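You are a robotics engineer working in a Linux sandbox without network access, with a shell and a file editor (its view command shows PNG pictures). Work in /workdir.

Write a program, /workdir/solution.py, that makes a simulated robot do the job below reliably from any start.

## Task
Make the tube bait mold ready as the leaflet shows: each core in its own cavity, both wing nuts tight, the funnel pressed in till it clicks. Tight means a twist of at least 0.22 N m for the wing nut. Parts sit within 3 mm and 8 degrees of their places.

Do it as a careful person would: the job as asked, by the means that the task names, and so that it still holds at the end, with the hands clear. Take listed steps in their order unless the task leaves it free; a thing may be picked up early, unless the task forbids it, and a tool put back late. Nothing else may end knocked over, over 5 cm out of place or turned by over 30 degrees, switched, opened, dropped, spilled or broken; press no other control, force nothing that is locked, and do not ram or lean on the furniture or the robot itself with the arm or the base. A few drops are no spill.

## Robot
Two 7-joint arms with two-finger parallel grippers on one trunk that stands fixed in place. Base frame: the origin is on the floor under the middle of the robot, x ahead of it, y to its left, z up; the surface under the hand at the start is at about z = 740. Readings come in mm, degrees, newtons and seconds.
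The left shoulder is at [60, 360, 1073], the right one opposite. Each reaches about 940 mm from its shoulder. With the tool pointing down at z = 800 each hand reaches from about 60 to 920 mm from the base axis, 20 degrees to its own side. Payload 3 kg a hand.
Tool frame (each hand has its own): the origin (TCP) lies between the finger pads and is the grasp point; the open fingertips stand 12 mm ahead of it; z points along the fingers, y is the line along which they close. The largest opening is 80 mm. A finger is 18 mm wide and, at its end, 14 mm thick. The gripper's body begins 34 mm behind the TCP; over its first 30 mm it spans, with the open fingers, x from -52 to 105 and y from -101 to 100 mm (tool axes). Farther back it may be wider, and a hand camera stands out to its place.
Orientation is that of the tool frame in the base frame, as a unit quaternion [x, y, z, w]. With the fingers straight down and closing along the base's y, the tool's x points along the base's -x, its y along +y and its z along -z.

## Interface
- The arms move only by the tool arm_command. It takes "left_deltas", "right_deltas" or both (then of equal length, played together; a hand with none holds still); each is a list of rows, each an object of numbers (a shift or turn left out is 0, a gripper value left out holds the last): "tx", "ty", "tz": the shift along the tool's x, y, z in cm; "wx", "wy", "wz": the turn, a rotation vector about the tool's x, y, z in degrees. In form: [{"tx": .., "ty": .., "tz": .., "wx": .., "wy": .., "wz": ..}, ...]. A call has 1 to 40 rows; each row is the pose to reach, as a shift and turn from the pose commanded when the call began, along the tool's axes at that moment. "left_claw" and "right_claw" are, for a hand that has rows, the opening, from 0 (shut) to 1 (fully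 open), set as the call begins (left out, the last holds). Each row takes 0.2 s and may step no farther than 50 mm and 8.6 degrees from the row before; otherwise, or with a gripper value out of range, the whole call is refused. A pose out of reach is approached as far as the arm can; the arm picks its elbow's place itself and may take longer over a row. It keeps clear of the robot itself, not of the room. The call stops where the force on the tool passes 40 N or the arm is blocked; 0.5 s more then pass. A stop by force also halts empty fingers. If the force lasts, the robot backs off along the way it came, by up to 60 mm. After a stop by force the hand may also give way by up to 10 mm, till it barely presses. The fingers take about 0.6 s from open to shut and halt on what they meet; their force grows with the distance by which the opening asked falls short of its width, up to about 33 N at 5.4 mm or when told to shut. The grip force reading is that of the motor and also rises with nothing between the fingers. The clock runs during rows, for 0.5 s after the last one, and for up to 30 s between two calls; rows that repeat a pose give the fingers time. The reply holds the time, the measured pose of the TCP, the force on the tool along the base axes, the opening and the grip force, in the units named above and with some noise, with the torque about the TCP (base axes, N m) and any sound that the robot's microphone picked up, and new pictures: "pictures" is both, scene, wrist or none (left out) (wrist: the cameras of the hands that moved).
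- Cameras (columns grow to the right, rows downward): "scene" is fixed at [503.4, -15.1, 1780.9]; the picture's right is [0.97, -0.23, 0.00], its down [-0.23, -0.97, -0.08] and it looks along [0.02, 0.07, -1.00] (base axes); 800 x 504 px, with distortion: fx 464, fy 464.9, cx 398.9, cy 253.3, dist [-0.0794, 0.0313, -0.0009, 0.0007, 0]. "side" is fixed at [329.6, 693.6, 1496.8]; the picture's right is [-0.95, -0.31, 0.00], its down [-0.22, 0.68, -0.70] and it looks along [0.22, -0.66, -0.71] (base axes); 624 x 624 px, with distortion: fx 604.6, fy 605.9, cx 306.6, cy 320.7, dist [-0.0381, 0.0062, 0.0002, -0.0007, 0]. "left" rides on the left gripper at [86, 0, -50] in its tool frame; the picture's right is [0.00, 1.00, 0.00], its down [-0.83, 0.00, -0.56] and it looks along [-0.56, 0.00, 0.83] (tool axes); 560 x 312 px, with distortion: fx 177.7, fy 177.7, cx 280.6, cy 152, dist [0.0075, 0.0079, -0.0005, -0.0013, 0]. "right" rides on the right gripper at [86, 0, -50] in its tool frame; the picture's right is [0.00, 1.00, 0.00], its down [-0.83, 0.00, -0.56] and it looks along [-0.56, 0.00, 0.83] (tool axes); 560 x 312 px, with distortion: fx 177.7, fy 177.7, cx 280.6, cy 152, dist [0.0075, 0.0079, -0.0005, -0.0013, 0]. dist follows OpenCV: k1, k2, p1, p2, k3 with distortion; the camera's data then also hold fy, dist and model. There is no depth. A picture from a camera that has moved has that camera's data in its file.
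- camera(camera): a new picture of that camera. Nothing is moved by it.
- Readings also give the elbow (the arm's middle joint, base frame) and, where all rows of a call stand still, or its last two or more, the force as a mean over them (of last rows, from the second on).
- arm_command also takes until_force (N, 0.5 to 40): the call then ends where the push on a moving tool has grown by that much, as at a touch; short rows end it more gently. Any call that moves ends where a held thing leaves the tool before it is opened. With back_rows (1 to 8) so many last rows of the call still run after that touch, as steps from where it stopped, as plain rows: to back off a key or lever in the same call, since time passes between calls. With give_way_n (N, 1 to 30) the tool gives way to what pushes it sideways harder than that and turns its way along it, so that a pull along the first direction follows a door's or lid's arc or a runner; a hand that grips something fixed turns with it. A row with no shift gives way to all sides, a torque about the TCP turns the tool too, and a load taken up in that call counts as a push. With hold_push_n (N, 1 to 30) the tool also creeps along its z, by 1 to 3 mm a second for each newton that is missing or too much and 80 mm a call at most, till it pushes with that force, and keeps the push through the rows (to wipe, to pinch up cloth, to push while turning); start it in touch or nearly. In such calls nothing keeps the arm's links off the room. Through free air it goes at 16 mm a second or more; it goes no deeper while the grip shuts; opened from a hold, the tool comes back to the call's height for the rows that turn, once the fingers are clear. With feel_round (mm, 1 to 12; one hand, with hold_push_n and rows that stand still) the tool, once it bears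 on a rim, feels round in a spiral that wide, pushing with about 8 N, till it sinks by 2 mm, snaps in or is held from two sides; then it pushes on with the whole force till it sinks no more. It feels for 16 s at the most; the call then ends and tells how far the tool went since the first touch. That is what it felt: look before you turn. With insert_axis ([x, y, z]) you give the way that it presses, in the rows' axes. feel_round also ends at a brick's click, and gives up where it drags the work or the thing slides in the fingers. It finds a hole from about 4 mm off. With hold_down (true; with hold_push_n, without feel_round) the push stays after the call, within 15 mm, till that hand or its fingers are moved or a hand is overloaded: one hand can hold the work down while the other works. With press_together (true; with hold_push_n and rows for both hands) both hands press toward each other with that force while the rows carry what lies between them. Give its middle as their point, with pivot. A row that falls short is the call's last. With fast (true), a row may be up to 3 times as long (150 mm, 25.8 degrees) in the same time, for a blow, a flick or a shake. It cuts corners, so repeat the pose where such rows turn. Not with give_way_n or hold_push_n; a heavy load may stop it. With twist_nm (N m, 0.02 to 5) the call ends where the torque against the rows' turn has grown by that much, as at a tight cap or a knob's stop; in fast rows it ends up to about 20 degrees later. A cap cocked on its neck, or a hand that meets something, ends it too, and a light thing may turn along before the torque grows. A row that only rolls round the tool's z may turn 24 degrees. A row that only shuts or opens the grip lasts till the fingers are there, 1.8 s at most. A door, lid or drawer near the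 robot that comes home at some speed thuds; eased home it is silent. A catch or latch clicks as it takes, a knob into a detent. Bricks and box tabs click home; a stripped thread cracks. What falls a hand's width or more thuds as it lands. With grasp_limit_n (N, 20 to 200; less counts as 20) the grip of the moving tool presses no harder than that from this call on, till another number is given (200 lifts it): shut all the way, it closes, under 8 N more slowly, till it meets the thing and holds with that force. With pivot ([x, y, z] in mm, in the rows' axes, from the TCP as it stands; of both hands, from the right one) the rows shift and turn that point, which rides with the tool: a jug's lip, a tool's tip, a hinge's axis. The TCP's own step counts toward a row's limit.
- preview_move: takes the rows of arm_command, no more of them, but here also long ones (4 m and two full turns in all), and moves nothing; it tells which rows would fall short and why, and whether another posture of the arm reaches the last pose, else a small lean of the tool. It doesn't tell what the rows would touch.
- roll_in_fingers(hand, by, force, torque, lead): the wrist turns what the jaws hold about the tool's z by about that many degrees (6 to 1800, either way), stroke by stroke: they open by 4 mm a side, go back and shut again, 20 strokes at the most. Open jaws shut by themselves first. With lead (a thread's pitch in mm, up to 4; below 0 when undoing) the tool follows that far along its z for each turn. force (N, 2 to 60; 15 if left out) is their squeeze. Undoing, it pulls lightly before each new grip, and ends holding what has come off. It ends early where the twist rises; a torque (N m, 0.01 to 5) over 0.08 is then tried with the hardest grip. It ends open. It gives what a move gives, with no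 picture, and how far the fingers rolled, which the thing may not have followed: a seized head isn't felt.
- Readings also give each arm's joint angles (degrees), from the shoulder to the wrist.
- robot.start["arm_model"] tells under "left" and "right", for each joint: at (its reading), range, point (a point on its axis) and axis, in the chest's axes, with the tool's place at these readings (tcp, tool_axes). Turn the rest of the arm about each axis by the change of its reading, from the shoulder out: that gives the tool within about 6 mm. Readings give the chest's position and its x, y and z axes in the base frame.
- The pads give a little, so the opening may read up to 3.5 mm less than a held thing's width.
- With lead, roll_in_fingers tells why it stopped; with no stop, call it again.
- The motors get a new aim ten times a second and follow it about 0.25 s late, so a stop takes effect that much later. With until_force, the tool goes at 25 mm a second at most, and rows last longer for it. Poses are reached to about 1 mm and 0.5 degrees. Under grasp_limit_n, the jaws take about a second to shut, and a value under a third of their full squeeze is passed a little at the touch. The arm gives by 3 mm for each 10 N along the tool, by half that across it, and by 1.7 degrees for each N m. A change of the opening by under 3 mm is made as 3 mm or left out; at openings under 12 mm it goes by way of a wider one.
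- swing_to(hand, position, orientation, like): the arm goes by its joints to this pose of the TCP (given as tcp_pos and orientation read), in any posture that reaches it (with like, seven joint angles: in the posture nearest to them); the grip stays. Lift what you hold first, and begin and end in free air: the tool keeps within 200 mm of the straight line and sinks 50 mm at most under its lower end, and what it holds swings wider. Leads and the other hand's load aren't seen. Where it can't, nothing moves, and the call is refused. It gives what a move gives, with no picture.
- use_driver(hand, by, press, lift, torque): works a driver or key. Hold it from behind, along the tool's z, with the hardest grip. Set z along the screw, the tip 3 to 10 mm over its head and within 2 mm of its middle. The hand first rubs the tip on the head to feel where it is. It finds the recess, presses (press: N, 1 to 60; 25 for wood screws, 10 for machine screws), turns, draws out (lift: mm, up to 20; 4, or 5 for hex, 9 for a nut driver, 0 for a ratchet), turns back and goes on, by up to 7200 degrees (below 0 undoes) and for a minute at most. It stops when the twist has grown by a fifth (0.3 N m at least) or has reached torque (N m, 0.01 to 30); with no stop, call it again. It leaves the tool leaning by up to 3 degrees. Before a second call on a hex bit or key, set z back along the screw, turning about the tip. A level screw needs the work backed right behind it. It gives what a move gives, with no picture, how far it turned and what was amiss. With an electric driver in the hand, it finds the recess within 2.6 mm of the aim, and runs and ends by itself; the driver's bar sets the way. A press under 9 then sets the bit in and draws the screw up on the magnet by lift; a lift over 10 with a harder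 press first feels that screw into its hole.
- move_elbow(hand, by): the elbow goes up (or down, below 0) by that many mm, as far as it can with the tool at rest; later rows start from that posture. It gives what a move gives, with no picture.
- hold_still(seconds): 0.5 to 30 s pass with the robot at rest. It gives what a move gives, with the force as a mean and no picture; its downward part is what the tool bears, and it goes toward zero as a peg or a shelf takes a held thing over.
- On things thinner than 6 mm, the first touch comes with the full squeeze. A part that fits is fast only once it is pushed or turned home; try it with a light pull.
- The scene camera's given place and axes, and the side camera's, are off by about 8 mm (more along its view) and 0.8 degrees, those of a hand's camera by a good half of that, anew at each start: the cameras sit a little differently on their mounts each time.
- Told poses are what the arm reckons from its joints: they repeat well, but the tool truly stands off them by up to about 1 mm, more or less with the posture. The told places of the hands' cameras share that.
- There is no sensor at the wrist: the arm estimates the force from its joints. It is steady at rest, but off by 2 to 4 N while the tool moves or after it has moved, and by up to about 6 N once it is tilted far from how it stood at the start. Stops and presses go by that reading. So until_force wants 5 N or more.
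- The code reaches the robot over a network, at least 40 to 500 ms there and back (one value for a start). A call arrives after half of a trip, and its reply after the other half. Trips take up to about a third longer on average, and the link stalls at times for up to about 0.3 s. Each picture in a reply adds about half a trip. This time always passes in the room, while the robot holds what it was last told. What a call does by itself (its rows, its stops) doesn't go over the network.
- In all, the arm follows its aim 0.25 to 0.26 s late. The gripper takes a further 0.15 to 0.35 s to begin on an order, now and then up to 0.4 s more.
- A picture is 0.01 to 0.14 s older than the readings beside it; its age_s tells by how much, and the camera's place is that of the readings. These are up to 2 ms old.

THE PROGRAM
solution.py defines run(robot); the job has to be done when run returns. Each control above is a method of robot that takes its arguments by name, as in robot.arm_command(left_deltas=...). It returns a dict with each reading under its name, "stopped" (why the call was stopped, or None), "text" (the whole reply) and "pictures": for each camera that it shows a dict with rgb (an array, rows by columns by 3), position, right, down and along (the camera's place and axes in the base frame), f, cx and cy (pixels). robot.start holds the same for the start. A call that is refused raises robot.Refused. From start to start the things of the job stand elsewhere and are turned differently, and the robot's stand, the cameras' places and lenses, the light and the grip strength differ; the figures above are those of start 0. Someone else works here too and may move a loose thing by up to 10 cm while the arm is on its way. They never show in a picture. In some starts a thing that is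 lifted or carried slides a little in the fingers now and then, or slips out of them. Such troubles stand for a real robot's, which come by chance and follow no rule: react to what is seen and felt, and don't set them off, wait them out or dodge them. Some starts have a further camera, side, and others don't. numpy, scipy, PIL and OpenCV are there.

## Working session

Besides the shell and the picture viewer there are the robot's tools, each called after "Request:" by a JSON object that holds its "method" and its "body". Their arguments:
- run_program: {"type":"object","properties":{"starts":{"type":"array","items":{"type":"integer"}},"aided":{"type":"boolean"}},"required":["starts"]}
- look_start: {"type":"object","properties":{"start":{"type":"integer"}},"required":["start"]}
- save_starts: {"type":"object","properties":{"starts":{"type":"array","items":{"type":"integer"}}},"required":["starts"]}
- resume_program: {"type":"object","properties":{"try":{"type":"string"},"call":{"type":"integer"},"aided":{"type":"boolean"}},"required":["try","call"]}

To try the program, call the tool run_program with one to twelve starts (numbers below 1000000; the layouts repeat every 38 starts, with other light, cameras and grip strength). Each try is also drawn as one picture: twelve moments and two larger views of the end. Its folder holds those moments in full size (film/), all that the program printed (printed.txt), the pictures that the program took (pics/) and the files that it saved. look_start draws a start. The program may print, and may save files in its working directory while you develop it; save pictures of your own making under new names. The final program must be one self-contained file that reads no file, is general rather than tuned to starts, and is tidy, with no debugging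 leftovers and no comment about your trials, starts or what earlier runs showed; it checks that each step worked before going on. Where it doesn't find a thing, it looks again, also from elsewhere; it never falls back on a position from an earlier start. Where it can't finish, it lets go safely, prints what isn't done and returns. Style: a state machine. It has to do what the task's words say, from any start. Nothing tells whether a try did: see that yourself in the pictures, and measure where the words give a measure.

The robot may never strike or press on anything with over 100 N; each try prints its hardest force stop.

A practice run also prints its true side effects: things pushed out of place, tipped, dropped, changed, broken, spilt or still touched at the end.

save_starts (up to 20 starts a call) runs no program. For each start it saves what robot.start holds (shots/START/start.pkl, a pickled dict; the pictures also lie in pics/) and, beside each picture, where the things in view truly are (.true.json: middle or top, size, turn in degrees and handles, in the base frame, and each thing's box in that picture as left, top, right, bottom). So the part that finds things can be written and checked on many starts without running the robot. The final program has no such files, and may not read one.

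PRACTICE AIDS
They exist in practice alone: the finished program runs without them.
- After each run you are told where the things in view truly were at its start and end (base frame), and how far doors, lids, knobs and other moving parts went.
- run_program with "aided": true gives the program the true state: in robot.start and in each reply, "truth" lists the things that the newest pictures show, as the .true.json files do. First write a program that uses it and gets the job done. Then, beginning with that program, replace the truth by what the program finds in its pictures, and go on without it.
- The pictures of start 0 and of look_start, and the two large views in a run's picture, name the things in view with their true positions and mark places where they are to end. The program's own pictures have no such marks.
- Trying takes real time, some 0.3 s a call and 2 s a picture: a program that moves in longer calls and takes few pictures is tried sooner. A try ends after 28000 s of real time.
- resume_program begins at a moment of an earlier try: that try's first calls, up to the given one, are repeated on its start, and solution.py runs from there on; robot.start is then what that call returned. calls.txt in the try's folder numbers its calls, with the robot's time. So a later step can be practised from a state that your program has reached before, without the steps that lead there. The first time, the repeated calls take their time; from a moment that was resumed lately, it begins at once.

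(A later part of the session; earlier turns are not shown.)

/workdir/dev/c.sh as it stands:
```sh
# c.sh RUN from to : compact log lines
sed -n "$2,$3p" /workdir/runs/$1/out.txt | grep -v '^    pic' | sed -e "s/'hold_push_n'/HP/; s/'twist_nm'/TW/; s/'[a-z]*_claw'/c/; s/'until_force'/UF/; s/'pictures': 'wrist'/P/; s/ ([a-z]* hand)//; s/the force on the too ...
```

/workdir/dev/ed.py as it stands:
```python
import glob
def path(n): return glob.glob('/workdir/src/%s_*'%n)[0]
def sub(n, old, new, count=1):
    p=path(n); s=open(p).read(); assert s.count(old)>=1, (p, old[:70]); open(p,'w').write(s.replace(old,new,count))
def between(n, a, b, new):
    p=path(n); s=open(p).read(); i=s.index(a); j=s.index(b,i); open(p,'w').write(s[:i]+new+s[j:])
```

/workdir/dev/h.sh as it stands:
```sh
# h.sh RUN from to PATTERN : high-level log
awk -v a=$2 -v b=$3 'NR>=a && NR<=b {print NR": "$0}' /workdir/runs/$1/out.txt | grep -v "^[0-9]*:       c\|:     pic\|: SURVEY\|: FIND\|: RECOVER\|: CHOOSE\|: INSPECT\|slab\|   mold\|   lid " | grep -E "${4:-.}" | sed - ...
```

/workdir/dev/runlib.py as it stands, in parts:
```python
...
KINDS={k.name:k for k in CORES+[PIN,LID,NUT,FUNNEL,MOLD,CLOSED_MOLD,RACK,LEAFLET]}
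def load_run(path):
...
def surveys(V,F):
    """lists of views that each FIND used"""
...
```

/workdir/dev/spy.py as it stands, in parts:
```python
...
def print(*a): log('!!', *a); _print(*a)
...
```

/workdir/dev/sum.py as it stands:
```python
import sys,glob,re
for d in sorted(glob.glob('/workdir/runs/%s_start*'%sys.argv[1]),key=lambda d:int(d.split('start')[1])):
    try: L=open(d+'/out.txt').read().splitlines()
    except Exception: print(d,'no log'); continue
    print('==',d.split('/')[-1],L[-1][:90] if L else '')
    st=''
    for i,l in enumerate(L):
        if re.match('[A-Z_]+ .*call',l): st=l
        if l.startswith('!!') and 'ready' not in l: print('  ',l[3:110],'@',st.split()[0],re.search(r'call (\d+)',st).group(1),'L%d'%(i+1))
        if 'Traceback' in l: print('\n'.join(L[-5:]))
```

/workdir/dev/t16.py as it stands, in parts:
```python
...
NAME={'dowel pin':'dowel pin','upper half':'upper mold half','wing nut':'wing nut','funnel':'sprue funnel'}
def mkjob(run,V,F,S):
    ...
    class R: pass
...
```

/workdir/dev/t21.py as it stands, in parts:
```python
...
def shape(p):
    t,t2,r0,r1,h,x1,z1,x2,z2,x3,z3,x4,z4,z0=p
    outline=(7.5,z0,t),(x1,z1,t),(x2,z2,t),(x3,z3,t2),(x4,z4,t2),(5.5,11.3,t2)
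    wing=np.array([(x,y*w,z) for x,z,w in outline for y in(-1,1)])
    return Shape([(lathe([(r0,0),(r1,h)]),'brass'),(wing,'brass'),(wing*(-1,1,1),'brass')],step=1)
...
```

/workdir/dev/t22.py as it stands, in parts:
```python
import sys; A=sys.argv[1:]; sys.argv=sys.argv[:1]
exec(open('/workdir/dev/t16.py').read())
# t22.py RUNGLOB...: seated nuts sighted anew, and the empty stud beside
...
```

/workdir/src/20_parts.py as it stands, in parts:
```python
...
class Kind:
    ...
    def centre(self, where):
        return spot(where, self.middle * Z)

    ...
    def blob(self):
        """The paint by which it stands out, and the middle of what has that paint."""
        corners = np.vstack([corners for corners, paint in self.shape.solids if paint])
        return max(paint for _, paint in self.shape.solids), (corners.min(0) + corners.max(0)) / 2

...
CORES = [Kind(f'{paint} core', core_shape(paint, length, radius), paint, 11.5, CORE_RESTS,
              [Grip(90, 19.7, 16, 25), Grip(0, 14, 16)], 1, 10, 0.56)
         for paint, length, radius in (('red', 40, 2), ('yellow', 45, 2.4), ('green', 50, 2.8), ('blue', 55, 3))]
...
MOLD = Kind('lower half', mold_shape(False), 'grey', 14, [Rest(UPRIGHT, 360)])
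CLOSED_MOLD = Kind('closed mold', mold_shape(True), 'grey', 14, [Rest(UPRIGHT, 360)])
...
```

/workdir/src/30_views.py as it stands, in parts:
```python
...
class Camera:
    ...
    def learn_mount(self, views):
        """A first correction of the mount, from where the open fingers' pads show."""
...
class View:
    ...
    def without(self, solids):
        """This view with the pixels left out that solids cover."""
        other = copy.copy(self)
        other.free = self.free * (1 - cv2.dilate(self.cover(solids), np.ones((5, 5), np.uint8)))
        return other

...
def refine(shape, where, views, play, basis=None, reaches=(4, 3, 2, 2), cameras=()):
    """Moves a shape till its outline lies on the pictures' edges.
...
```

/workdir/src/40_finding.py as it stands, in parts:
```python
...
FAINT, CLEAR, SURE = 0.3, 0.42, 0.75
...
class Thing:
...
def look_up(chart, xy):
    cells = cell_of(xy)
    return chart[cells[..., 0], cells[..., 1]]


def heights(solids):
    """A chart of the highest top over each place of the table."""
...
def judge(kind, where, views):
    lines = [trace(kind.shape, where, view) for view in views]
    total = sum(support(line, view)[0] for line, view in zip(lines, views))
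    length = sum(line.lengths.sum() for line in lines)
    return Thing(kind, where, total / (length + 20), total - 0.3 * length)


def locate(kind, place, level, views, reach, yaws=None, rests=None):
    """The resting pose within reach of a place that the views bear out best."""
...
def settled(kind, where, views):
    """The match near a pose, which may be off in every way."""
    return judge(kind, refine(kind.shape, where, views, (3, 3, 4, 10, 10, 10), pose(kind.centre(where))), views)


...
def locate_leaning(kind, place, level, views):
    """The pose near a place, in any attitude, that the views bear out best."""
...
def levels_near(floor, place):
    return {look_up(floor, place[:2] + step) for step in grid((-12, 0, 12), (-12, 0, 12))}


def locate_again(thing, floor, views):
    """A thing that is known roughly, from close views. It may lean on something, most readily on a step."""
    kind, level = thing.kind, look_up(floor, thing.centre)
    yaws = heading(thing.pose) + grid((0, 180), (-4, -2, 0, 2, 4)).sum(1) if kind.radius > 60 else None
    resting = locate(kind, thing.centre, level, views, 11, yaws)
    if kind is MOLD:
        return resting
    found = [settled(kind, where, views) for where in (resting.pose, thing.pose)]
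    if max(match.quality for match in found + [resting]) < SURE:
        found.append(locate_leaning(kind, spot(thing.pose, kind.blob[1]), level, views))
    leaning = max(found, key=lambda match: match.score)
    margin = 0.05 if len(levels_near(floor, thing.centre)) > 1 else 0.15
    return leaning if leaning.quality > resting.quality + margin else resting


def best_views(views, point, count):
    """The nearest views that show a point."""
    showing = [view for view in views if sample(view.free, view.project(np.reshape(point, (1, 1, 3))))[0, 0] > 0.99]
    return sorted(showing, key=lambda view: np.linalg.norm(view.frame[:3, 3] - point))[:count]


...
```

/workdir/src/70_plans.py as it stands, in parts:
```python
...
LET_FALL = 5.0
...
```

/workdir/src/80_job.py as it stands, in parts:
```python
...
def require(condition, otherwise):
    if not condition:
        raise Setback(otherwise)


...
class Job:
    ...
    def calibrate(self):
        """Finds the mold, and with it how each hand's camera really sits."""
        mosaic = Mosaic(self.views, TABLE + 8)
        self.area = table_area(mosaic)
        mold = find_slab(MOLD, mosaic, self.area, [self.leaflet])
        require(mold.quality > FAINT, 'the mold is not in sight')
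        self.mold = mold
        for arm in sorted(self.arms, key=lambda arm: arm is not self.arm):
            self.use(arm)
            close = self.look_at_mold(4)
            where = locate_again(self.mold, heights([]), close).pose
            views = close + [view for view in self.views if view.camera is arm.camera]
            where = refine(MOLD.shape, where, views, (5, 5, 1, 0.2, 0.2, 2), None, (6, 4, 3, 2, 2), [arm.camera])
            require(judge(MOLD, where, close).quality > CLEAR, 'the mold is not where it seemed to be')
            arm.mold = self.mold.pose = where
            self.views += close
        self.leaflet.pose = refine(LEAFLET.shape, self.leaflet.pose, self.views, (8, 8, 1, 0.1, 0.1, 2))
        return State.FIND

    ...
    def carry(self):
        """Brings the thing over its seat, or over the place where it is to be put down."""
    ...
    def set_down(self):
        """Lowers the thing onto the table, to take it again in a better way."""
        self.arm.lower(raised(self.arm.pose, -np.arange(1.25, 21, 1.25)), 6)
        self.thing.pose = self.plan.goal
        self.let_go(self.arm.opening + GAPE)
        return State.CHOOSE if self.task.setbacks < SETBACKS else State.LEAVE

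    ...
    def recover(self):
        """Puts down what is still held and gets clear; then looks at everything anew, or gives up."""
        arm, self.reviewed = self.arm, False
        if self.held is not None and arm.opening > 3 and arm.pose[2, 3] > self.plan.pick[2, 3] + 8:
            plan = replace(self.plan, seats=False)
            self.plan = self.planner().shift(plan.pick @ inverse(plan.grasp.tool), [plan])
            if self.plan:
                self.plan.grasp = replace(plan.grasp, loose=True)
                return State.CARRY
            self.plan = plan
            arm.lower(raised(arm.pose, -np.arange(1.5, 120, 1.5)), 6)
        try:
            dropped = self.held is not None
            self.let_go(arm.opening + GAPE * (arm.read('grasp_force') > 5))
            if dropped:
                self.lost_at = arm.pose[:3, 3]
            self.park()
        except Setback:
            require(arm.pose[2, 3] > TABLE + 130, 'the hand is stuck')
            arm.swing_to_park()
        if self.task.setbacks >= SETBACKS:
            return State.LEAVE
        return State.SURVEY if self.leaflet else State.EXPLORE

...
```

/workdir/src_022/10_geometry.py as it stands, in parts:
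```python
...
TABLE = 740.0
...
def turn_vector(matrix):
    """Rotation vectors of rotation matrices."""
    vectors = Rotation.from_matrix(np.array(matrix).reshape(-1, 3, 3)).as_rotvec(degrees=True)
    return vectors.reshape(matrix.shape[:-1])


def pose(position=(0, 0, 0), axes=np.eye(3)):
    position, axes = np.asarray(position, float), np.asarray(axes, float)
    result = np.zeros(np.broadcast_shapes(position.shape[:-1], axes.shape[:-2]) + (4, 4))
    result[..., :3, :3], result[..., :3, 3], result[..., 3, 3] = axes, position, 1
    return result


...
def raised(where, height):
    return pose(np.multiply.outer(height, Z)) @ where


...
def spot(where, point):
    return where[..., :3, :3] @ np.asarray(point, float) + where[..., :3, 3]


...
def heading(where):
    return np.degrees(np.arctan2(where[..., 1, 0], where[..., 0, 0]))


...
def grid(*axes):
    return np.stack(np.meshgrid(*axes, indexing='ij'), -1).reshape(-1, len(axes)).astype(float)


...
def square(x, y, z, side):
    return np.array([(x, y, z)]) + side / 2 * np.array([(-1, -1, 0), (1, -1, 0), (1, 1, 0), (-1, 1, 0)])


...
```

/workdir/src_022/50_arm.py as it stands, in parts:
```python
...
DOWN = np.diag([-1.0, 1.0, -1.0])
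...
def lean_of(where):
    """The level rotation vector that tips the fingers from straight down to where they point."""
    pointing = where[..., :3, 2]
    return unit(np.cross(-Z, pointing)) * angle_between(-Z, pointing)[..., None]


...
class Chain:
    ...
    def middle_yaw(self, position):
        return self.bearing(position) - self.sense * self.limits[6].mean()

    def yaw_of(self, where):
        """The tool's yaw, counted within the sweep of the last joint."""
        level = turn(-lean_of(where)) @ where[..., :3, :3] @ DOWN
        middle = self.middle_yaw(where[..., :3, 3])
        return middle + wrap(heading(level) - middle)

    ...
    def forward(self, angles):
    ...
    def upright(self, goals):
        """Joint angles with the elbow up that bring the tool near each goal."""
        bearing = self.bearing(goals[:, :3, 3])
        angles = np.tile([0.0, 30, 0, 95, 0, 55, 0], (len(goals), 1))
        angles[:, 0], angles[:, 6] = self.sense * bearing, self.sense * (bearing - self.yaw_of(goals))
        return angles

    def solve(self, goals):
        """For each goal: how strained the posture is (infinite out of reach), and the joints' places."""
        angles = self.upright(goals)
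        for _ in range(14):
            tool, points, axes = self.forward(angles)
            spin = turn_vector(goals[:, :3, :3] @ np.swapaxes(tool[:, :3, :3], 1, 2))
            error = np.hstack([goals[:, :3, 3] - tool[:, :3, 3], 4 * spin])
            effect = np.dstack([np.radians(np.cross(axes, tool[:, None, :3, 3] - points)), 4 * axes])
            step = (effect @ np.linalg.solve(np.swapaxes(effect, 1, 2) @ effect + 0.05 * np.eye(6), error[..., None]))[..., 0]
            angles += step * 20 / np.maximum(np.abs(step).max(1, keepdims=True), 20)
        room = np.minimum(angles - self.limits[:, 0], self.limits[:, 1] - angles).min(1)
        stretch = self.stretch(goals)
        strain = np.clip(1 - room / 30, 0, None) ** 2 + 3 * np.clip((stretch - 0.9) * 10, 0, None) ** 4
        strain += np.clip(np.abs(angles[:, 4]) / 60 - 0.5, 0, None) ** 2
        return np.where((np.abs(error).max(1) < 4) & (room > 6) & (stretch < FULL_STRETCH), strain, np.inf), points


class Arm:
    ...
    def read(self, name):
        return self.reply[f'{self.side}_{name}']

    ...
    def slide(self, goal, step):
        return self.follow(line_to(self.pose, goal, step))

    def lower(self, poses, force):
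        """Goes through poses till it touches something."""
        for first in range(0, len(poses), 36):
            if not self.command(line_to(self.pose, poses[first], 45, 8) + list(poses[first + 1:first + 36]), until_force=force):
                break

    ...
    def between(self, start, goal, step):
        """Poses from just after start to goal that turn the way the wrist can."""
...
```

```bash
cd /workdir && python3 dev/sum.py 023 | cut -c1-160
```

```text
== 023_start27 END [call 571 clock 1359 real 1268 pics 98]
== 023_start28 END [call 576 clock 1322 real 1232 pics 95]
== 023_start29 END [call 699 clock 1662 real 1523 pics 142]
   green core: there is no way for the arm @ CARRY 130 L234
   green core: the hand is stuck @ RECOVER 130 L238
   green core: the hand is stuck @ RECOVER 132 L242
   green core: the hand is stuck @ RECOVER 134 L247
   first wing nut: the fingers did not get hold of it as planned @ PICK 321 L601
== 023_start30 END [call 659 clock 1637 real 1535 pics 135]
   yellow core: it has slipped @ CARRY 113 L199
   first wing nut: it has slipped @ CARRY 282 L538
== 023_start31 END [call 770 clock 1861 real 1787 pics 168]
   yellow core: it is no longer where it was @ PICK 118 L219
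   first wing nut: it has slipped @ CARRY 301 L571
   first wing nut: it has slipped @ CARRY 363 L670
== 023_start32 END [call 770 clock 2017 real 1769 pics 171]
   second dowel pin: it has slipped @ CARRY 189 L351
   upper half: it is not where it was seen @ INSPECT 288 L543
   first wing nut: it has slipped @ CARRY 423 L765
== 023_start33 END [call 838 clock 2182 real 1998 pics 171]
   yellow core: it is not where it was seen @ INSPECT 96 L180
   second wing nut: it has been moved often and is no nearer to its seat @ PICK 523 L877
   second wing nut: it has been moved often and is no nearer to its seat @ PICK 618 L1029
== 023_start34 END [call 560 clock 1295 real 1255 pics 99]
```

```bash
cd /workdir && sh dev/c.sh 023_start29 208 262 q 200; echo; sh dev/h.sh 023_start29 570 720 "again|plan|judge|!!" 150; sh dev/c.sh 023_start29 592 601
```

```text
c118 l 2 {P} [638.7,-5.4,820.6] F [-0.2,-0.7,-2.5] Mz -0.13 w 29.1 q [ 32  42  -1  96   4  41 -61] 
sighted yes d[-0.4  0.7 -0.4] yellow core q0.80 [652.8  -5.6 771.9] yaw -88 tilt 2 | off [-0.2  0.4  0.9] yaw -90 tilt 0 [38]
CHOOSE yellow core  [call 118 clock 311 real 350]
plan left cost 0.7 seats  w 16 pick [598.6 383.7 764.9] lean [12.9 15.3] [-20.2  -0.1]
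INSPECT green core  [call 118 clock 311 real 350]
c119 l 2 {c: 1.0} [638.7,-5.4,820.6] F [-0.1,-0.5,-2.6] Mz -0.12 w 80.0 q [ 32  42  -1  96   4  41 -61] 
c120 l 17  [596.5,380.5,820.0] F [0.5,-1.5,-0.5] Mz 0.04 w 80.0 q [  5  23  -7 130   7  27 -87] 
c121 l 2 {P} [596.6,380.3,820.3] F [0.7,-1.5,-0.8] Mz 0.02 w 80.0 q [  5  23  -7 130   7  27 -87] 
c122 l 18  [592.0,385.7,821.0] F [1.2,-1.6,-1.2] Mz -0.16 w 80.0 q [ -10   23    7  130   -6   27 -158] 
c123 l 2 {P} [592.0,385.7,821.0] F [1.4,-1.7,-1.2] Mz -0.16 w 80.0 q [ -10   23    7  130   -6   27 -158] 
again green core q0.92 [584.6 372.4 751.6] yaw 137 tilt 0 | off [-0.4 -1.6  0.6] yaw 138 tilt 0 [39,40]
plan left cost 0.6 seats  w 16 pick [594.9 386.2 765.2] lean [-13.6 -14.7] [19.8 -0.1]
PICK green core  [call 123 clock 323 real 357]
c124 l 2 {c: 0.38} [592.0,385.7,821.0] F [1.3,-1.6,-1.2] Mz -0.17 w 30.4 q [ -10   23    7  130   -6   27 -158] 
c125 l 24  [593.7,385.8,821.5] F [1.4,-1.8,-1.8] Mz -0.03 w 30.4 q [  7  22  -9 133  28  20 -55] 
c126 l 24  [594.1,385.7,821.4] F [2.1,-0.8,-1.3] Mz -0.07 w 30.4 q [ 22  24 -23 132  64  24  57] 
c127 l 7  [595.1,386.1,800.0] F [1.1,-2.3,-2.0] Mz 0.01 w 30.4 q [ 22  28 -22 130  72  24  73] 
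c128 l 2 {P} [595.0,386.3,800.0] F [1.3,-2.2,-1.8] Mz 0.0 w 30.4 q [ 22  28 -22 130  72  24  73] 
judge green core q0.78 [585.  372.4 751.6] yaw 138 tilt 0 | off [-0.  -1.6  0.6] yaw 138 tilt 0 [41]
c129 l 15 {UF: 8} [595.1,386.6,765.0] F [-0.7,-2.0,0.8] Mz -0.08 w 30.4 q [ 19  33 -19 127  80  22  68] 
c130 l 2 {c: 0.0} [595.2,386.9,765.7] F [0.3,-3.0,1.0] Mz -0.03 w 15.0 q [ 19  33 -19 127  80  22  68] 
CARRY green core  [call 130 clock 344 real 368]
!! green core: there is no way for the arm
RECOVER green core  [call 130 clock 344 real 368]
c131 l 2 {c: 0.36} [595.2,387.0,765.7] F [0.1,-2.9,0.9] Mz -0.04 w 29.1 q [ 19  33 -19 127  80  22  68] 
c132 l 6  [595.1,387.1,799.9] F [2.0,-1.2,-2.7] Mz -0.12 w 29.1 q [ 21  28 -22 130  73  23  74] 
!! green core: the hand is stuck
RECOVER green core  [call 132 clock 348 real 370]
c133 l 2 {c: 0.36} [595.2,387.1,800.1] F [1.8,-1.2,-2.7] Mz -0.12 w 29.1 q [ 21  28 -22 130  73  23  74] 
c134 l 6  [594.8,386.9,835.1] F [-0.1,-2.6,-1.4] Mz -0.09 w 29.1 q [ 24  22 -25 133  65  24  80] 
!! green core: the hand is stuck
RECOVER green core  [call 134 clock 350 real 371]
c135 l 2 {c: 0.36} [595.1,387.1,835.1] F [0.3,-2.7,-1.4] Mz -0.09 w 29.1 q [ 24  22 -25 133  65  24  80] 
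c136 l 6  [594.8,386.9,870.0] F [2.0,-3.3,-2.2] Mz -0.17 w 29.1 q [ 26  17 -28 135  57  25  88] 
c137 l 0 {'hand': 'left','by': 300} [594.9,386.8,870.0] F [2.0,-3.4,-2.2] Mz -0.17 w 29.1 q [ 26  17 -28 135  57  25  88] ['left hand out of reach,approached as far as the arm can: row 1']
!! green core: the hand is stuck
RECOVER green core  [call 137 clock 354 real 373]
c138 l 2 {c: 0.36} [594.9,386.8,870.0] F [1.8,-3.3,-2.1] Mz -0.15 w 29.1 q [ 26  17 -28 135  57  25  88] 
c139 l 6  [595.8,386.5,905.3] F [0.7,-1.7,-2.9] Mz -0.11 w 29.1 q [ 29  12 -31 136  48  27  95] 
c140 l 0 {'hand': 'left','by': 300} [595.8,386.5,905.1] F [0.8,-1.7,-2.8] Mz -0.11 w 29.1 q [ 29  12 -31 136  48  27  95] ['left hand out of reach,approached as far as the arm can: row 1']
c141 l 0 {'hand': 'left','position': [400.1,489.8,1030.0],'orientation': [0.0,1.0,0.0,0.0],'like': [-20.924501744921166,30.0,0.0,95.0,0.0,55.0,-20.924501744921173]} [400.6,490.2,1030.4] F [-0.3,-0.9,-
SURVEY green core  [call 141 clock 361 real 376]
c142 l 2 {c: 1.0} [400.7,490.1,1030.3] F [-0.4,-0.8,-0.9] Mz -0.07 w 80.0 q [-21 -30   0 154   0  56 -21] 
c143 l 23  [579.7,-28.7,931.3] F [1.3,-0.7,-0.4] Mz -0.02 w 80.0 q [12 38 28 88 -6 73 40] 
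c144 l 1  [582.3,-27.6,933.9] F [1.1,-0.9,-1.3] Mz -0.23 w 80.0 q [12 38 28 87 -6 73 39] 
c145 l 2 {P} [582.2,-27.6,933.9] F [1.0,-1.0,-1.1] Mz -0.23 w 80.0 q [12 38 28 87 -6 73 39] 
c146 l 0 {'hand': 'left','by': 300} [581.9,-28.4,934.4] F [0.8,-1.7,-1.5] Mz 0.01 w 80.0 q [20 36 17 87  0 73 36] ['left hand out of reach,approached as far as the arm can: row 1']
c147 l 14  [493.0,239.3,906.8] F [1.2,-1.2,-2.3] Mz -0.02 w 80.0 q [  3   7  11 134   3  57  12] 
c148 l 2 {P} [493.1,239.1,906.7] F [1.3,-1.3,-2.3] Mz -0.01 w 80.0 q [  3   7  11 134   3  57  12] 

570: judge wing nut q0.89 [517.9 -73.3 748. ] yaw 51 tilt 90 | off [-0.1 -0.3 0. ] yaw 51 tilt 90 [90]
581: plan left cost 3.6 to [550. 180. 750.] w 39 pick [557.1 184.1 756.8] lean [-22.5 39. ] [ 0. 45.]
590: again wing nut q1.03 [551.4 178.1 748. ] yaw 121 tilt 90 | off [-0.6 -0.9 -0. ] yaw 121 tilt 90 [91, 92]
591: plan left cost 4.4 to [550. 180. 750.] w 39 pick [556.6 181.3 756.5] lean [-23.3 38.3] [ 0. 45.]
597: judge wing nut q0.88 [552.2 179. 747.9] yaw 121 tilt 90 | off [ 0.2 0. -0.1] yaw 121 tilt 90 [93]
601: !! first wing nut: the fingers did not get hold of it as planned
673: plan left cost 4.6 to [550. 180. 750.] w 39 pick [548.2 158.8 756.7] lean [-21.8 20.8] [52. 30.]
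686: again wing nut q0.97 [546.2 156.6 748. ] yaw 139 tilt 90 | off [ 0.2 -1.4 0. ] yaw -43 tilt 90 [112, 113]
687: plan left cost 4.8 to [550. 180. 750.] w 39 pick [550.2 161.2 756.4] lean [-34.3 29.8] [ 0. 45.]
695: judge wing nut q0.94 [545.9 157.4 748. ] yaw 139 tilt 90 | off [-0.1 -0.6 -0. ] yaw -43 tilt 90 [114]
708: plan right cost 0.5 seats w 15 pick [550. 180. 754.] lean [ 0. -0.] [-0.2 -0.1]
PICK first wing nut  [call 321 clock 821 real 753]
c322 l 2 {c: 0.66} [555.6,173.0,813.4] F [-0.2,-0.4,-2.4] Mz -0.26 w 53.1 q7 -18 
c323 l 20  [556.8,181.3,791.3] F [1.2,-1.9,-0.2] Mz -0.08 w 53.1 q7 24 
c324 l 2 {P} [557.0,181.5,791.5] F [1.1,-1.9,-0.3] Mz -0.07 w 53.1 q7 24 
judge wing nut q0.88 [552.2 179.  747.9] yaw 121 tilt 90 | off [ 0.2  0.  -0.1] yaw 121 tilt 90 [93]
c325 l 15 {UF: 8} [557.3,182.2,756.3] F [0.0,0.5,0.9] Mz 0.02 w 53.1 q7 23 
c326 l 8 {UF: 5} [557.6,182.1,754.6] F [0.0,0.3,0.4] Mz -0.02 w 53.1 q7 22 ['stopped in row 7: touch']
c327 l 2 {c: 0.0} [557.5,182.2,754.6] F [0.2,-1.3,0.4] Mz -0.06 w 0.0 q7 23 ['stopped in row 1: the held thing left the tool']
!! first wing nut: the fingers did not get hold of it as planned
```

```bash
cd /workdir && sh dev/h.sh 023_start33 660 1200 "again|plan|judge|!!" 150
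```

```text
690: plan left cost 4.4 to [ 450. -140. 750.] w 39 pick [403. -19.6 756.3] lean [ 7.7 44.6] [ 0. 45.]
703: again wing nut q1.04 [397.6 -19.7 744.4] yaw 82 tilt 91 | off [-0.4 0.3 -3.6] yaw 83 tilt 90 [93, 94]
704: plan left cost 7.1 to [ 450. -130. 752.9] w 39 pick [406.4 -20.9 753.8] lean [0.1 0.6] [ 0. -0.]
711: judge wing nut q0.84 [398. -19.6 744.4] yaw 82 tilt 91 | off [-0. 0.4 -3.6] yaw 83 tilt 90 [95]
722: plan right cost 3.6 to [ 470. -130. 750.] w 39 pick [ 457.1 -125.9 756.8] lean [-22.5 39. ] [22.5 39. ]
734: again wing nut q1.04 [ 455.3 -126.7 747.5] yaw 118 tilt 120 | off [0.3 0.3 0.5] yaw 119 tilt 120 [96, 97]
735: plan right cost 6.0 to [ 480. -130. 752.9] w 39 pick [ 460.1 -124.1 752.8] lean [ 0. -0.] [15. 26.]
742: judge wing nut q1.04 [ 456.4 -126.3 747.4] yaw 119 tilt 120 | off [1.4 0.7 0.4] yaw 119 tilt 120 [98]
753: plan left cost 3.8 to [ 480. -130. 750.] w 39 pick [ 473.9 -126.5 757.7] lean [-15. -26.] [ 52. -30.]
766: again wing nut q0.97 [ 475.8 -127.3 746.9] yaw -120 tilt 120 | off [-0.2 0.7 -0.1] yaw -120 tilt 120 [99, 100]
767: plan left cost 6.4 to [ 490. -140. 752.9] w 39 pick [ 476.1 -127.5 753.5] lean [-2.5 -4.3] [ 0. 25.]
775: judge wing nut q0.90 [ 476.9 -128.3 746.7] yaw -120 tilt 120 | off [ 0.9 -0.3 -0.3] yaw -120 tilt 120 [101]
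786: plan left cost 3.7 to [ 510. -160. 750.] w 39 pick [ 482.9 -140. 757.7] lean [ -0. -30.] [-30. 52.]
795: again wing nut q1.02 [ 484.7 -139.8 744.6] yaw -93 tilt 121 | off [ 0.7 -0.8 -2.4] yaw -92 tilt 120 [102, 103]
796: plan left cost 3.2 to [ 490. -140. 748.3] loose w 24 pick [ 486.2 -139.9 753.1] lean [0. 0.] [0. 0.]
802: judge wing nut q0.85 [ 484.9 -139.4 744.6] yaw -92 tilt 121 | off [ 0.9 -0.4 -2.4] yaw -92 tilt 120 [104]
812: plan left cost 6.4 to [ 480. -150. 752.9] w 39 pick [ 489.5 -140.1 754.4] lean [ 0.9 -5.9] [ 0. 25.]
821: again wing nut q1.04 [ 488.1 -140.6 744.4] yaw -92 tilt 120 | off [ 0.1 -0.6 -2.6] yaw -92 tilt 120 [105, 106]
822: plan left cost 3.2 to [ 480. -130. 747.9] loose w 24 pick [ 489.6 -140.7 752.9] lean [0. 0.] [0. 0.]
828: judge wing nut q0.82 [ 488.3 -140.3 744.4] yaw -92 tilt 120 | off [ 0.3 -0.3 -2.6] yaw -92 tilt 120 [107]
839: plan left cost 5.9 to [ 470. -130. 752.9] w 39 pick [ 473.8 -129.8 752.7] lean [0. 0.4] [ 0. 30.]
848: again wing nut q0.84 [ 477.6 -128.8 747. ] yaw -90 tilt 120 | off [1.6 1.2 0. ] yaw -91 tilt 120 [108, 109]
849: plan left cost 6.3 to [ 480. -130. 752.9] w 39 pick [ 478. -128.8 753.7] lean [ 0. -5.] [ 0. 25.]
855: judge wing nut q0.91 [ 478.7 -129.5 746.9] yaw -90 tilt 120 | off [ 2.7 0.5 -0.1] yaw -91 tilt 120 [110]
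865: plan left cost 3.8 to [ 470. -140. 750.] w 39 pick [ 472.9 -130. 757.7] lean [ -0. -30.] [-52. 30.]
874: again wing nut q0.88 [ 473.3 -128.5 747. ] yaw -90 tilt 120 | off [ 1.3 0.5 -0. ] yaw -90 tilt 120 [111, 112]
875: plan left cost 6.5 to [ 450. -120. 752.9] w 39 pick [ 473.7 -128.5 753.7] lean [ 0. -5.] [-25. -0.]
877: !! second wing nut: it has been moved often and is no nearer to its seat
950: plan right cost 6.5 to [ 480. -140. 752.9] w 39 pick [ 475.6 -127.6 753.4] lean [ 0. -5.] [12.5 21.7]
961: again wing nut q1.04 [ 473.3 -129.2 747.7] yaw -90 tilt 120 | off [ 1.3 -0.2 0.7] yaw -90 tilt 120 [129, 130]
962: plan right cost 6.1 to [ 490. -150. 752.9] w 39 pick [ 468. -129.2 753. ] lean [-0. 0.] [15. 26.]
969: judge wing nut q1.05 [ 472.2 -129.3 747.7] yaw -90 tilt 120 | off [ 0.2 -0.3 0.7] yaw -90 tilt 120 [131]
980: plan left cost 4.0 to [ 510. -150. 750.] w 39 pick [ 483.9 -146.5 757.7] lean [-15. -26.] [ 30. -52.]
993: again wing nut q1.05 [ 490.3 -148.4 744.5] yaw -119 tilt 90 | off [ 0.3 -0.4 -3.5] yaw -120 tilt 90 [132, 133]
994: plan left cost 6.2 to [ 500. -150. 750.] w 39 pick [ 487.5 -146.8 755.5] lean [-14.7 -25.9] [ 30. -52.]
1001: judge wing nut q1.06 [ 491.8 -149.1 744.8] yaw -119 tilt 90 | off [ 1.8 -1.1 -3.2] yaw -120 tilt 90 [134]
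1013: plan right cost 0.3 seats w 15 pick [ 500. -150. 754.] lean [ 0. -0.] [ 0.1 -0.2]
1026: again wing nut q0.91 [ 498.4 -151.6 750.8] yaw 136 tilt 0 | off [ 1.4 0.4 -0.2] yaw 136 tilt 0 [135, 136]
1027: plan right cost 0.7 seats w 15 pick [ 498.4 -151.6 753.8] lean [ 0. -0.] [ 0.1 -0.2]
1029: !! second wing nut: it has been moved often and is no nearer to its seat
1096: plan left cost 0.1 seats w 15 pick [ 498.5 -151.6 753.9] lean [ 0. -0.] [ 0.1 -0.2]
1109: again wing nut q0.97 [ 497.4 -151.5 749.8] yaw 137 tilt 0 | off [ 0.4 0.5 -1.2] yaw 136 tilt 0 [153, 154, 155]
1110: plan left cost 0.2 seats w 15 pick [ 497.4 -151.5 752.8] lean [ 0. -0.] [ 0.1 -0.2]
1117: judge wing nut q0.89 [ 497.4 -152.5 749.7] yaw 136 tilt 0 | off [ 0.4 -0.5 -1.3] yaw 136 tilt 0 [156]
```

```bash
cd /workdir && grep -h "cal \|^ *cal" runs/023_start33/out.txt; cat > /tmp/d.py <<'E'
import sys; sys.argv=sys.argv[:1]
exec(open('/workdir/dev/t16.py').read())
run='/workdir/runs/023_start29'; V,F=load_run(run); S=surveys(V,F)[0]; job=mkjob(run,V,F,S)
arm=job.arms[0]; ch=arm.chain; print(ch.limits)
start=pose((595.2,386.9,765.7),V[41].tool[:3,:3]); print(lean_of(start),ch.yaw_of(start),ch.middle_yaw(start[:3,3]))
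def solve(goals):
    angles = ch.upright(goals)
    for _ in range(14):
        tool, points, axes = ch.forward(angles)
        spin = turn_vector(goals[:, :3, :3] @ np.swapaxes(tool[:, :3, :3], 1, 2))
        error = np.hstack([goals[:, :3, 3] - tool[:, :3, 3], 4 * spin])
        effect = np.dstack([np.radians(np.cross(axes, tool[:, None, :3, 3] - points)), 4 * axes])
        step = (effect @ np.linalg.solve(np.swapaxes(effect, 1, 2) @ effect + 0.05 * np.eye(6), error[..., None]))[..., 0]
        angles += step * 20 / np.maximum(np.abs(step).max(1, keepdims=True), 20)
    return angles,np.abs(error).max(1)
P=np.array([start,raised(start,45)]+arm.between(raised(start,60),arm.park,30))
a,e=solve(P)
for x,y,s in zip(a,e,ch.solve(P)[0]): print(x.round(),round(y,1),round(s,2))
E
python3 /tmp/d.py | head -24
```

```text
   cal left [570.   80.2 737.5] -89.85 [ 5.   2.4 -4.8 -0.3  0.   0.1]
   cal right [570.6  80.7 741.4] -90.02 [ 2.5 -0.6 11.3  0.  -0.1  0.7]
[[-164.  164.]
 [ -99.   99.]
 [-164.  164.]
 [   6.  174.]
 [-164.  164.]
 [ -33.  179.]
 [-209.  119.]]
[-13.63 -14.56   0.  ] 137.13159378182206 -42.10074724481899
[-29.  34.  26. 134.  29.   3. 100.] 0.0 0.13
[-26.  26.  24. 136.  34.   9.  99.] 0.0 0.11
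[-23.  20.  20. 138.  35.  13.  93.] 0.0 0.03
[-22.  18.  18. 139.  34.  14.  88.] 0.0 0.01
[-20.  15.  16. 140.  34.  16.  83.] 0.0 0.0
[-19.  13.  14. 142.  33.  17.  78.] 0.0 0.0
[-18.  11.  12. 143.  31.  19.  74.] 0.0 0.0
[-17.   8.  10. 144.  30.  20.  69.] 0.0 0.0
[-16.   6.   9. 146.  28.  22.  65.] 0.0 0.0
[-15.   4.   7. 147.  26.  23.  61.] 0.0 0.01
[-14.   1.   6. 148.  24.  25.  56.] 0.0 0.02
[-14.  -1.   5. 149.  21.  26.  52.] 0.0 0.03
[-14.  -3.   4. 150.  19.  28.  48.] 0.0 0.04
[-14.  -5.   3. 151.  17.  30.  43.] 0.0 0.05
[-14.  -8.   3. 152.  15.  32.  38.] 0.0 0.06
[-15. -10.   2. 152.  13.  34.  34.] 0.0 0.07
```

```bash
cd /workdir && cat > dev/t23.py <<'E'
import sys; A=sys.argv[1:]; sys.argv=sys.argv[:1]
exec(open('/workdir/dev/t16.py').read())
# t23.py RUNGLOB: free-height fits in the close views against the truth
NAME.update({k.name:'mold core' for k in CORES})
for run in sorted(r for a in A for r in glob.glob('/workdir/runs/'+a)):
    V,F=load_run(run); out={'left':[],'right':[]}
    for e in F:
        if e['fit']!='again' or e['kind'] not in NAME or e['q']<.5: continue
        k=KINDS[e['kind']]; views=[V[n] for n in e['views']]
        w=refine(k.shape,e['pose'],views,(4,4,5,.1,.1,5),pose(k.centre(e['pose'])),(3,2,2))
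        out[views[0].e['side']].append('%s%.1f'%(k.name.split()[-1][0],carry(w,k.shape.corners)[:,2].min()-TABLE))
    for s in out: print(run[-7:],s[0],' '.join(out[s][:16]),'| mold z %.1f'%[f['pose'][2,3]-TABLE for f in F if f['fit']=='judge' and f['kind']=='lower half' and V[f['views'][0]].e['side']==s][-1])
E
python3 dev/t23.py '023_*'
```

```text
start27 l c0.2 c0.4 c0.6 c0.4 p1.1 n-0.5 n-0.7 | mold z 0.7
start27 r p1.0 h0.5 n0.5 n0.6 n0.3 f1.8 | mold z 0.9
start28 l c-0.2 c-0.3 c-0.3 p0.3 n-0.6 n-0.9 | mold z 0.2
start28 r c0.7 p2.0 h1.7 n0.8 n1.3 n0.8 f3.5 | mold z 1.9
start29 l c1.2 c1.1 c1.6 c1.1 c1.5 p1.1 n0.4 n0.3 n0.4 | mold z 1.2
start29 r p1.3 h1.0 n-0.6 n-0.6 n0.7 n0.2 f1.7 | mold z 1.0
start30 l c-1.1 c-1.0 c-0.5 c0.0 c-0.7 p-1.2 p-0.8 n-1.2 n-2.1 | mold z -0.9
start30 r h0.6 n0.4 n-0.6 n-0.5 n0.7 f2.0 | mold z 0.7
start31 l c0.3 c0.5 c1.1 c0.4 c0.5 n0.3 n1.0 n0.6 n0.2 | mold z 0.7
start31 r c1.1 p0.8 p0.7 h1.0 n0.9 n-0.3 n-0.2 f3.1 f2.0 | mold z 0.7
start32 l c1.9 c1.9 c2.4 p1.9 n1.6 n0.5 n1.1 n0.8 | mold z 1.9
start32 r c0.3 p-0.0 p0.3 p0.3 h0.2 h0.1 n0.1 n-1.0 f1.8 | mold z 0.3
start33 l c-2.4 c-2.7 c-2.7 c-2.0 p-2.4 h-2.8 n-2.1 n-3.5 n-2.7 n-3.3 n-3.1 n-2.4 n-2.6 n-3.4 n-3.4 f-1.3 | mold z -2.5
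start33 r p1.8 n-0.3 n0.7 n0.9 n-0.8 | mold z 1.4
start34 l c0.7 n0.3 n0.2 | mold z 0.8
start34 r c1.6 c1.2 c1.8 p1.7 p1.4 h1.5 n0.8 n1.6 n0.6 n0.2 f2.4 | mold z 1.9
```

```bash
cd /workdir && cat > dev/t24.py <<'E'
import sys; A=sys.argv[1:]; sys.argv=sys.argv[:1]
exec(open('/workdir/dev/t16.py').read())
# t24.py RUNGLOB: calibration with a free or a fixed height of the mold
NAME.update({k.name:'mold core' for k in CORES}); R={}
for run in sorted(r for a in A for r in glob.glob('/workdir/runs/'+a)):
    V,F=load_run(run); S=surveys(V,F)[0]
    for side in('left','right'):
        views=[v for v in S if v.e['side']==side]; cam=views[0].camera; err=cam.mount_error.copy()
        w0=[f['pose'] for f in F if f['fit']=='judge' and f['kind']=='lower half' and V[f['views'][0]].e['side']==side][-1]; txt=''
        for mode in('free','fixed'):
            cam.mount_error=err.copy(); w=w0.copy()
            if mode=='fixed':
                cam.mount_error[:3]+=(DOWN.T@((TABLE-w[2,3])*Z))@cam.told_mount[:3,:3]; w[2,3]=TABLE
                w=refine(MOLD.shape,w,views,(5,5,.02,.2,.2,2),None,(3,2,2,2),[cam])
            q=judge(MOLD,w,views[-4:]).quality; E=[]; Hs=[]
            for e in F:
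                vs=[V[n] for n in e['views']]
                if not vs or vs[0].camera is not cam or e['q']<.6: continue
                if e['fit']=='judge' and e['kind'] in NAME:
                    k=KINDS[e['kind']]; p=e['pose'].copy(); p[2,3]+=TABLE-carry(p,k.shape.corners)[:,2].min()
                    p=refine(k.shape,p,vs,(2,2,.02,.1,.1,1.5),pose(k.centre(p)),(3,2,2)); m=spot(p,(k.shape.corners.min(0)+k.shape.corners.max(0))/2)
                    d=min([m-u['centre'] for u in vs[0].truth if u['name']==NAME[k.name]] or [9*X],key=np.linalg.norm)
                    if np.linalg.norm(d)<4: E.append(d[:2])
                if e['fit']=='held':
                    p=refine(MOLD.shape if e['kind'] not in('wing nut','funnel') else CLOSED_MOLD.shape,w,[vs[0].without([carry(e['pose'],c) for c,_ in KINDS[e['kind']].shape.solids])],(0.7,0.7,0.5,0.1,0.1,0.2),reaches=(3,2,2)); Hs.append((p-w)[:2,3])
            dm=w[:2,3]-np.round(w[:2,3],-1); r=R.setdefault(mode,{'mold':[],'pick':[],'seat':[],'q':[]}); r['mold'].append(dm); r['pick']+=E; r['seat']+=Hs; r['q'].append([q])
print({m:{k:round(float(np.sqrt(np.mean(np.sum(np.square(v),1)))),3) for k,v in r.items()} for m,r in R.items()},len(R['free']['pick']))
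E
(python3 dev/t24.py '020_*' > /tmp/a.txt 2>&1 & python3 dev/t24.py '023_*' > /tmp/b.txt 2>&1; wait); cat /tmp/a.txt /tmp/b.txt; grep -h -B1 "'left_claw': 0.0" runs/023_start33/out.txt | grep "l 8 .*until_force': 5" | cut -c1-90; sh dev/h.sh 023_start33 540 690 "plan" 150
```

```text
{'free': {'mold': 0.625, 'pick': 1.253, 'seat': 0.402, 'q': 0.718}, 'fixed': {'mold': 0.625, 'pick': 0.924, 'seat': 0.401, 'q': 0.718}} 108
{'free': {'mold': 0.74, 'pick': 1.533, 'seat': 0.408, 'q': 0.726}, 'fixed': {'mold': 0.739, 'pick': 1.051, 'seat': 0.381, 'q': 0.726}} 122
      c282 l 8 {'until_force': 5} [449.3, 242.9, 754.9] F [-2.5, -0.2, 0.1] Mz -0.2 w 52.6
      c430 l 8 {'until_force': 5} [406.9, -20.8, 752.3] F [-1.7, -0.2, 1.5] Mz 0.06 w 52.6
      c499 l 8 {'until_force': 5} [489.5, -140.4, 752.1] F [-1.1, 1.6, 0.5] Mz -0.05 w 38.
      c603 l 8 {'until_force': 5} [488.9, -147.6, 754.9] F [-2.3, 1.3, 0.6] Mz -0.04 w 52.
552: plan right cost 0.0 seats w 15 pick [442.5 263.3 753.9] lean [ 0. -0.] [ 0.1 -0.2]
690: plan left cost 4.4 to [ 450. -140. 750.] w 39 pick [403. -19.6 756.3] lean [ 7.7 44.6] [ 0. 45.]
```

```bash
cd /workdir && cat > /tmp/e4.py <<'E'
exec(open('/workdir/dev/ed.py').read())
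sub(50,"""        stretch = self.stretch(goals)
        strain =""","""        room = np.minimum(room, 174 - np.abs(self.yaw_of(goals) - self.middle_yaw(goals[:, :3, 3])))
        stretch = self.stretch(goals)
        strain =""")
sub(80,"""            where = locate_again(self.mold, heights([]), close).pose
            views = close + [view for view in self.views if view.camera is arm.camera]
            where = refine(MOLD.shape, where, views, (5, 5, 1, 0.2, 0.2, 2), None, (6, 4, 3, 2, 2), [arm.camera])
""","""            where = locate_resting(self.mold, TABLE, close).pose
            where[2, 3] = TABLE
            views = close + [view for view in self.views if view.camera is arm.camera]
            where = refine(MOLD.shape, where, views, (5, 5, 0.02, 0.2, 0.2, 2), None, (6, 4, 3, 2, 2), [arm.camera])
""")
between(40,'def locate_again','def best_views','''def locate_resting(thing, level, views):
    yaws = heading(thing.pose) + grid((0, 180), (-4, -2, 0, 2, 4)).sum(1) if thing.kind.radius > 60 else None
    return locate(thing.kind, thing.centre, level, views, 11, yaws)


def locate_again(thing, floor, views):
    """A thing that is known roughly, from close views. It may lean on something, most readily on a step."""
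    kind, level = thing.kind, look_up(floor, thing.centre)
    resting = locate_resting(thing, level, views)
    found = [settled(kind, where, views) for where in (resting.pose, thing.pose)]
    if max(match.quality for match in found + [resting]) < SURE:
        found.append(locate_leaning(kind, spot(thing.pose, kind.blob[1]), level, views))
    leaning = max(found, key=lambda match: match.score)
    leaning.pose[2, 3] += max(TABLE - np.vstack(leaning.solids)[:, 2].min(), 0)
    margin = 0.05 if len(levels_near(floor, thing.centre)) > 1 else 0.15
    return leaning if leaning.quality > resting.quality + margin else resting


''')
sub(80,"self.arm.lower(raised(self.arm.pose, -np.arange(1.25, 21, 1.25)), 6)","self.arm.lower(raised(self.arm.pose, -np.arange(1.25, 21 + LET_FALL, 1.25)), 6)")
sub(80,"""            require(arm.pose[2, 3] > TABLE + 130, 'the hand is stuck')
""","""            require(arm.slide(raised(arm.pose, max(TABLE + 140 - arm.pose[2, 3], 0)), 8), 'the hand is stuck')
""")
E
python3 /tmp/e4.py; cat > dev/t25.py <<'E'
import sys; A=sys.argv[1:]; sys.argv=sys.argv[:1]
exec(open('/workdir/dev/t16.py').read())
# t25.py RUNGLOB: the calibration anew from the recorded pictures
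for run in sorted(r for a in A for r in glob.glob('/workdir/runs/'+a)):
    V,F=load_run(run); S=surveys(V,F)[0]; mold=[Thing(MOLD,f['pose']) for f in F if f['fit']=='slab' and f['kind']=='lower half'][0]; txt=run[-7:]
    for side in('left','right'):
        views=[v for v in S if v.e['side']==side]; cam=views[0].camera; old=cam.mount_error.copy()
        far=[v for v in views if v.e['state']=='survey']; close=[v for v in views if v.e['state']=='calibrate']
        cam.learn_mount(far); first=cam.mount_error.copy(); where=locate_resting(mold,TABLE,close).pose; where[2,3]=TABLE
        where=refine(MOLD.shape,where,close+far,(5,5,0.02,0.2,0.2,2),None,(6,4,3,2,2),[cam])
        txt+=' | %s %s q%.2f pads%s'%(side[0],where[:3,3].round(1),judge(MOLD,where,close).quality,((first-cam.mount_error)[:3]@cam.told_mount[:3,:3].T).round(1))
    print(txt,flush=True)
E
(python3 dev/t25.py '020_*' '021_start1[0-3]' > /tmp/a.txt 2>&1 & python3 dev/t25.py '023_*' '022_start2[1-4]' > /tmp/b.txt 2>&1; wait); cat /tmp/a.txt /tmp/b.txt; grep -n "^49[0-9]\|^44[0-9]\|^45[0-9]" runs/023_start33/calls.txt | cut -c1-60 | head -3; grep "^CHOOSE second wing" runs/023_start33/out.txt
```

```text
_start1 | l [719.9 -70.1 740. ] q0.68 pads[ 0.3 -1.1 -0.2] | r [720.1 -69.9 740. ] q0.77 pads[-0.  -0.9 -0.3]
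_start2 | l [670.1  30.2 740. ] q0.77 pads[-0.1 -0.6 -0.3] | r [669.9  30.1 740. ] q0.74 pads[-0.1  0.1 -0.2]
_start3 | l [620.1 -69.9 740. ] q0.67 pads[-0.   0.1 -0.2] | r [620.  -69.6 740. ] q0.69 pads[0.4 1.4 0.6]
_start4 | l [720.3 -19.  740. ] q0.72 pads[ 0.4 -0.7 -0.2] | r [720.2 -19.6 740. ] q0.78 pads[-0.   1.1 -0.5]
_start5 | l [619.8  81.6 740. ] q0.71 pads[ 0.3 -0.2  1.2] | r [620.6  80.5 740. ] q0.70 pads[-0.1 -0.3 -1.8]
_start6 | l [570.   30.3 740. ] q0.67 pads[ 0.1  0.7 -0. ] | r [570.2  29.7 740. ] q0.69 pads[0.3 1.  0.2]
_start7 | l [620.  -19.5 740. ] q0.71 pads[ 0.1  1.  -0.6] | r [619.8 -19.2 740. ] q0.74 pads[ 0.  -0.8 -0.2]
_start8 | l [620.  -19.6 740. ] q0.74 pads[ 0.1 -0.4 -0.4] | r [620.4 -19.7 740. ] q0.71 pads[ 0.4  0.5 -0.2]
start10 | l [670.6 129.9 740. ] q0.77 pads[-0.2 -0.7 -1.5] | r [670.2 130.3 740. ] q0.76 pads[0.5 0.3 0.1]
start11 | l [720.1 -19.9 740. ] q0.76 pads[ 0.3  0.7 -0.2] | r [720.  -20.1 740. ] q0.76 pads[ 0.1  0.1 -0. ]
start12 | l [620.1  30.1 740. ] q0.73 pads[-0.1  0.  -0.4] | r [620.5  30.  740. ] q0.70 pads[-0.1  0.1 -1.3]
start13 | l [669.4 -20.6 740. ] q0.72 pads[0.8 0.7 0.4] | r [669.3 -19.9 740. ] q0.74 pads[-1.3  0.5 -1.3]
start21 | l [619.9 -20.  740. ] q0.76 pads[-0.1 -0.7 -0.1] | r [620.  -20.5 740. ] q0.69 pads[ 0.1  0.7 -0.2]
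start22 | l [720.4 -19.1 740. ] q0.72 pads[-0.5  0.9 -1.2] | r [719.9 -20.1 740. ] q0.70 pads[ 0.1  1.2 -0.8]
start23 | l [669.9 -19.9 740. ] q0.66 pads[ 0.2 -0.2 -0.4] | r [669.7 -20.9 740. ] q0.74 pads[-0.4  0.7 -0.5]
start24 | l [619.7  30.  740. ] q0.74 pads[-0.   0.4 -0.9] | r [619.7  31.1 740. ] q0.75 pads[-0.4  1.1 -0.8]
start27 | l [670.1  80.5 740. ] q0.73 pads[-0.2 -0.2 -0.5] | r [670.5  80.  740. ] q0.75 pads[0.3 0.4 0. ]
start28 | l [619.7  30.1 740. ] q0.69 pads[0.6 0.6 0.5] | r [620.2  30.4 740. ] q0.73 pads[-0.4  1.  -1.1]
start29 | l [669.3 -20.5 740. ] q0.67 pads[ 1.2 -1.2  0.7] | r [669.7 -20.9 740. ] q0.72 pads[-0.5  0.1 -0. ]
start30 | l [619.9  80.4 740. ] q0.73 pads[-0.2 -0.8 -1. ] | r [619.6  80.  740. ] q0.72 pads[0.3 0.6 0.7]
start31 | l [619.8 -20.6 740. ] q0.70 pads[-0.2  0.9 -1.4] | r [620.7 -21.8 740. ] q0.76 pads[ 0.2 -0.6  0.9]
start32 | l [670.4  80.5 740. ] q0.71 pads[-0.4  0.6 -1.6] | r [669.9  80.1 740. ] q0.74 pads[ 0.  -0.1  0.4]
start33 | l [570.   80.2 740. ] q0.75 pads[-0.1 -0.6 -0.4] | r [570.6  80.7 740. ] q0.73 pads[ 0.1 -0.8 -1.1]
start34 | l [719.9 -69.9 740. ] q0.73 pads[-0.  -0.2 -0.3] | r [720.5 -69.5 740. ] q0.75 pads[-0.3  1.2 -1.4]
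440:440 1172.5 s arm_command
441:441 1173.6 s arm_command
442:442 1178.0 s arm_command
CHOOSE second wing nut  [call 435 clock 1156 real 1071]
CHOOSE second wing nut  [call 454 clock 1211 real 1118]
CHOOSE second wing nut  [call 475 clock 1270 real 1162]
CHOOSE second wing nut  [call 489 clock 1316 real 1207]
CHOOSE second wing nut  [call 504 clock 1369 real 1257]
CHOOSE second wing nut  [call 518 clock 1409 real 1296]
CHOOSE second wing nut  [call 570 clock 1536 real 1395]
CHOOSE second wing nut  [call 588 clock 1598 real 1446]
CHOOSE second wing nut  [call 609 clock 1655 real 1489]
CHOOSE second wing nut  [call 659 clock 1781 real 1583]
CHOOSE second wing nut  [call 680 clock 1838 real 1630]
CHOOSE second wing nut  [call 789 clock 2057 real 1875]
```

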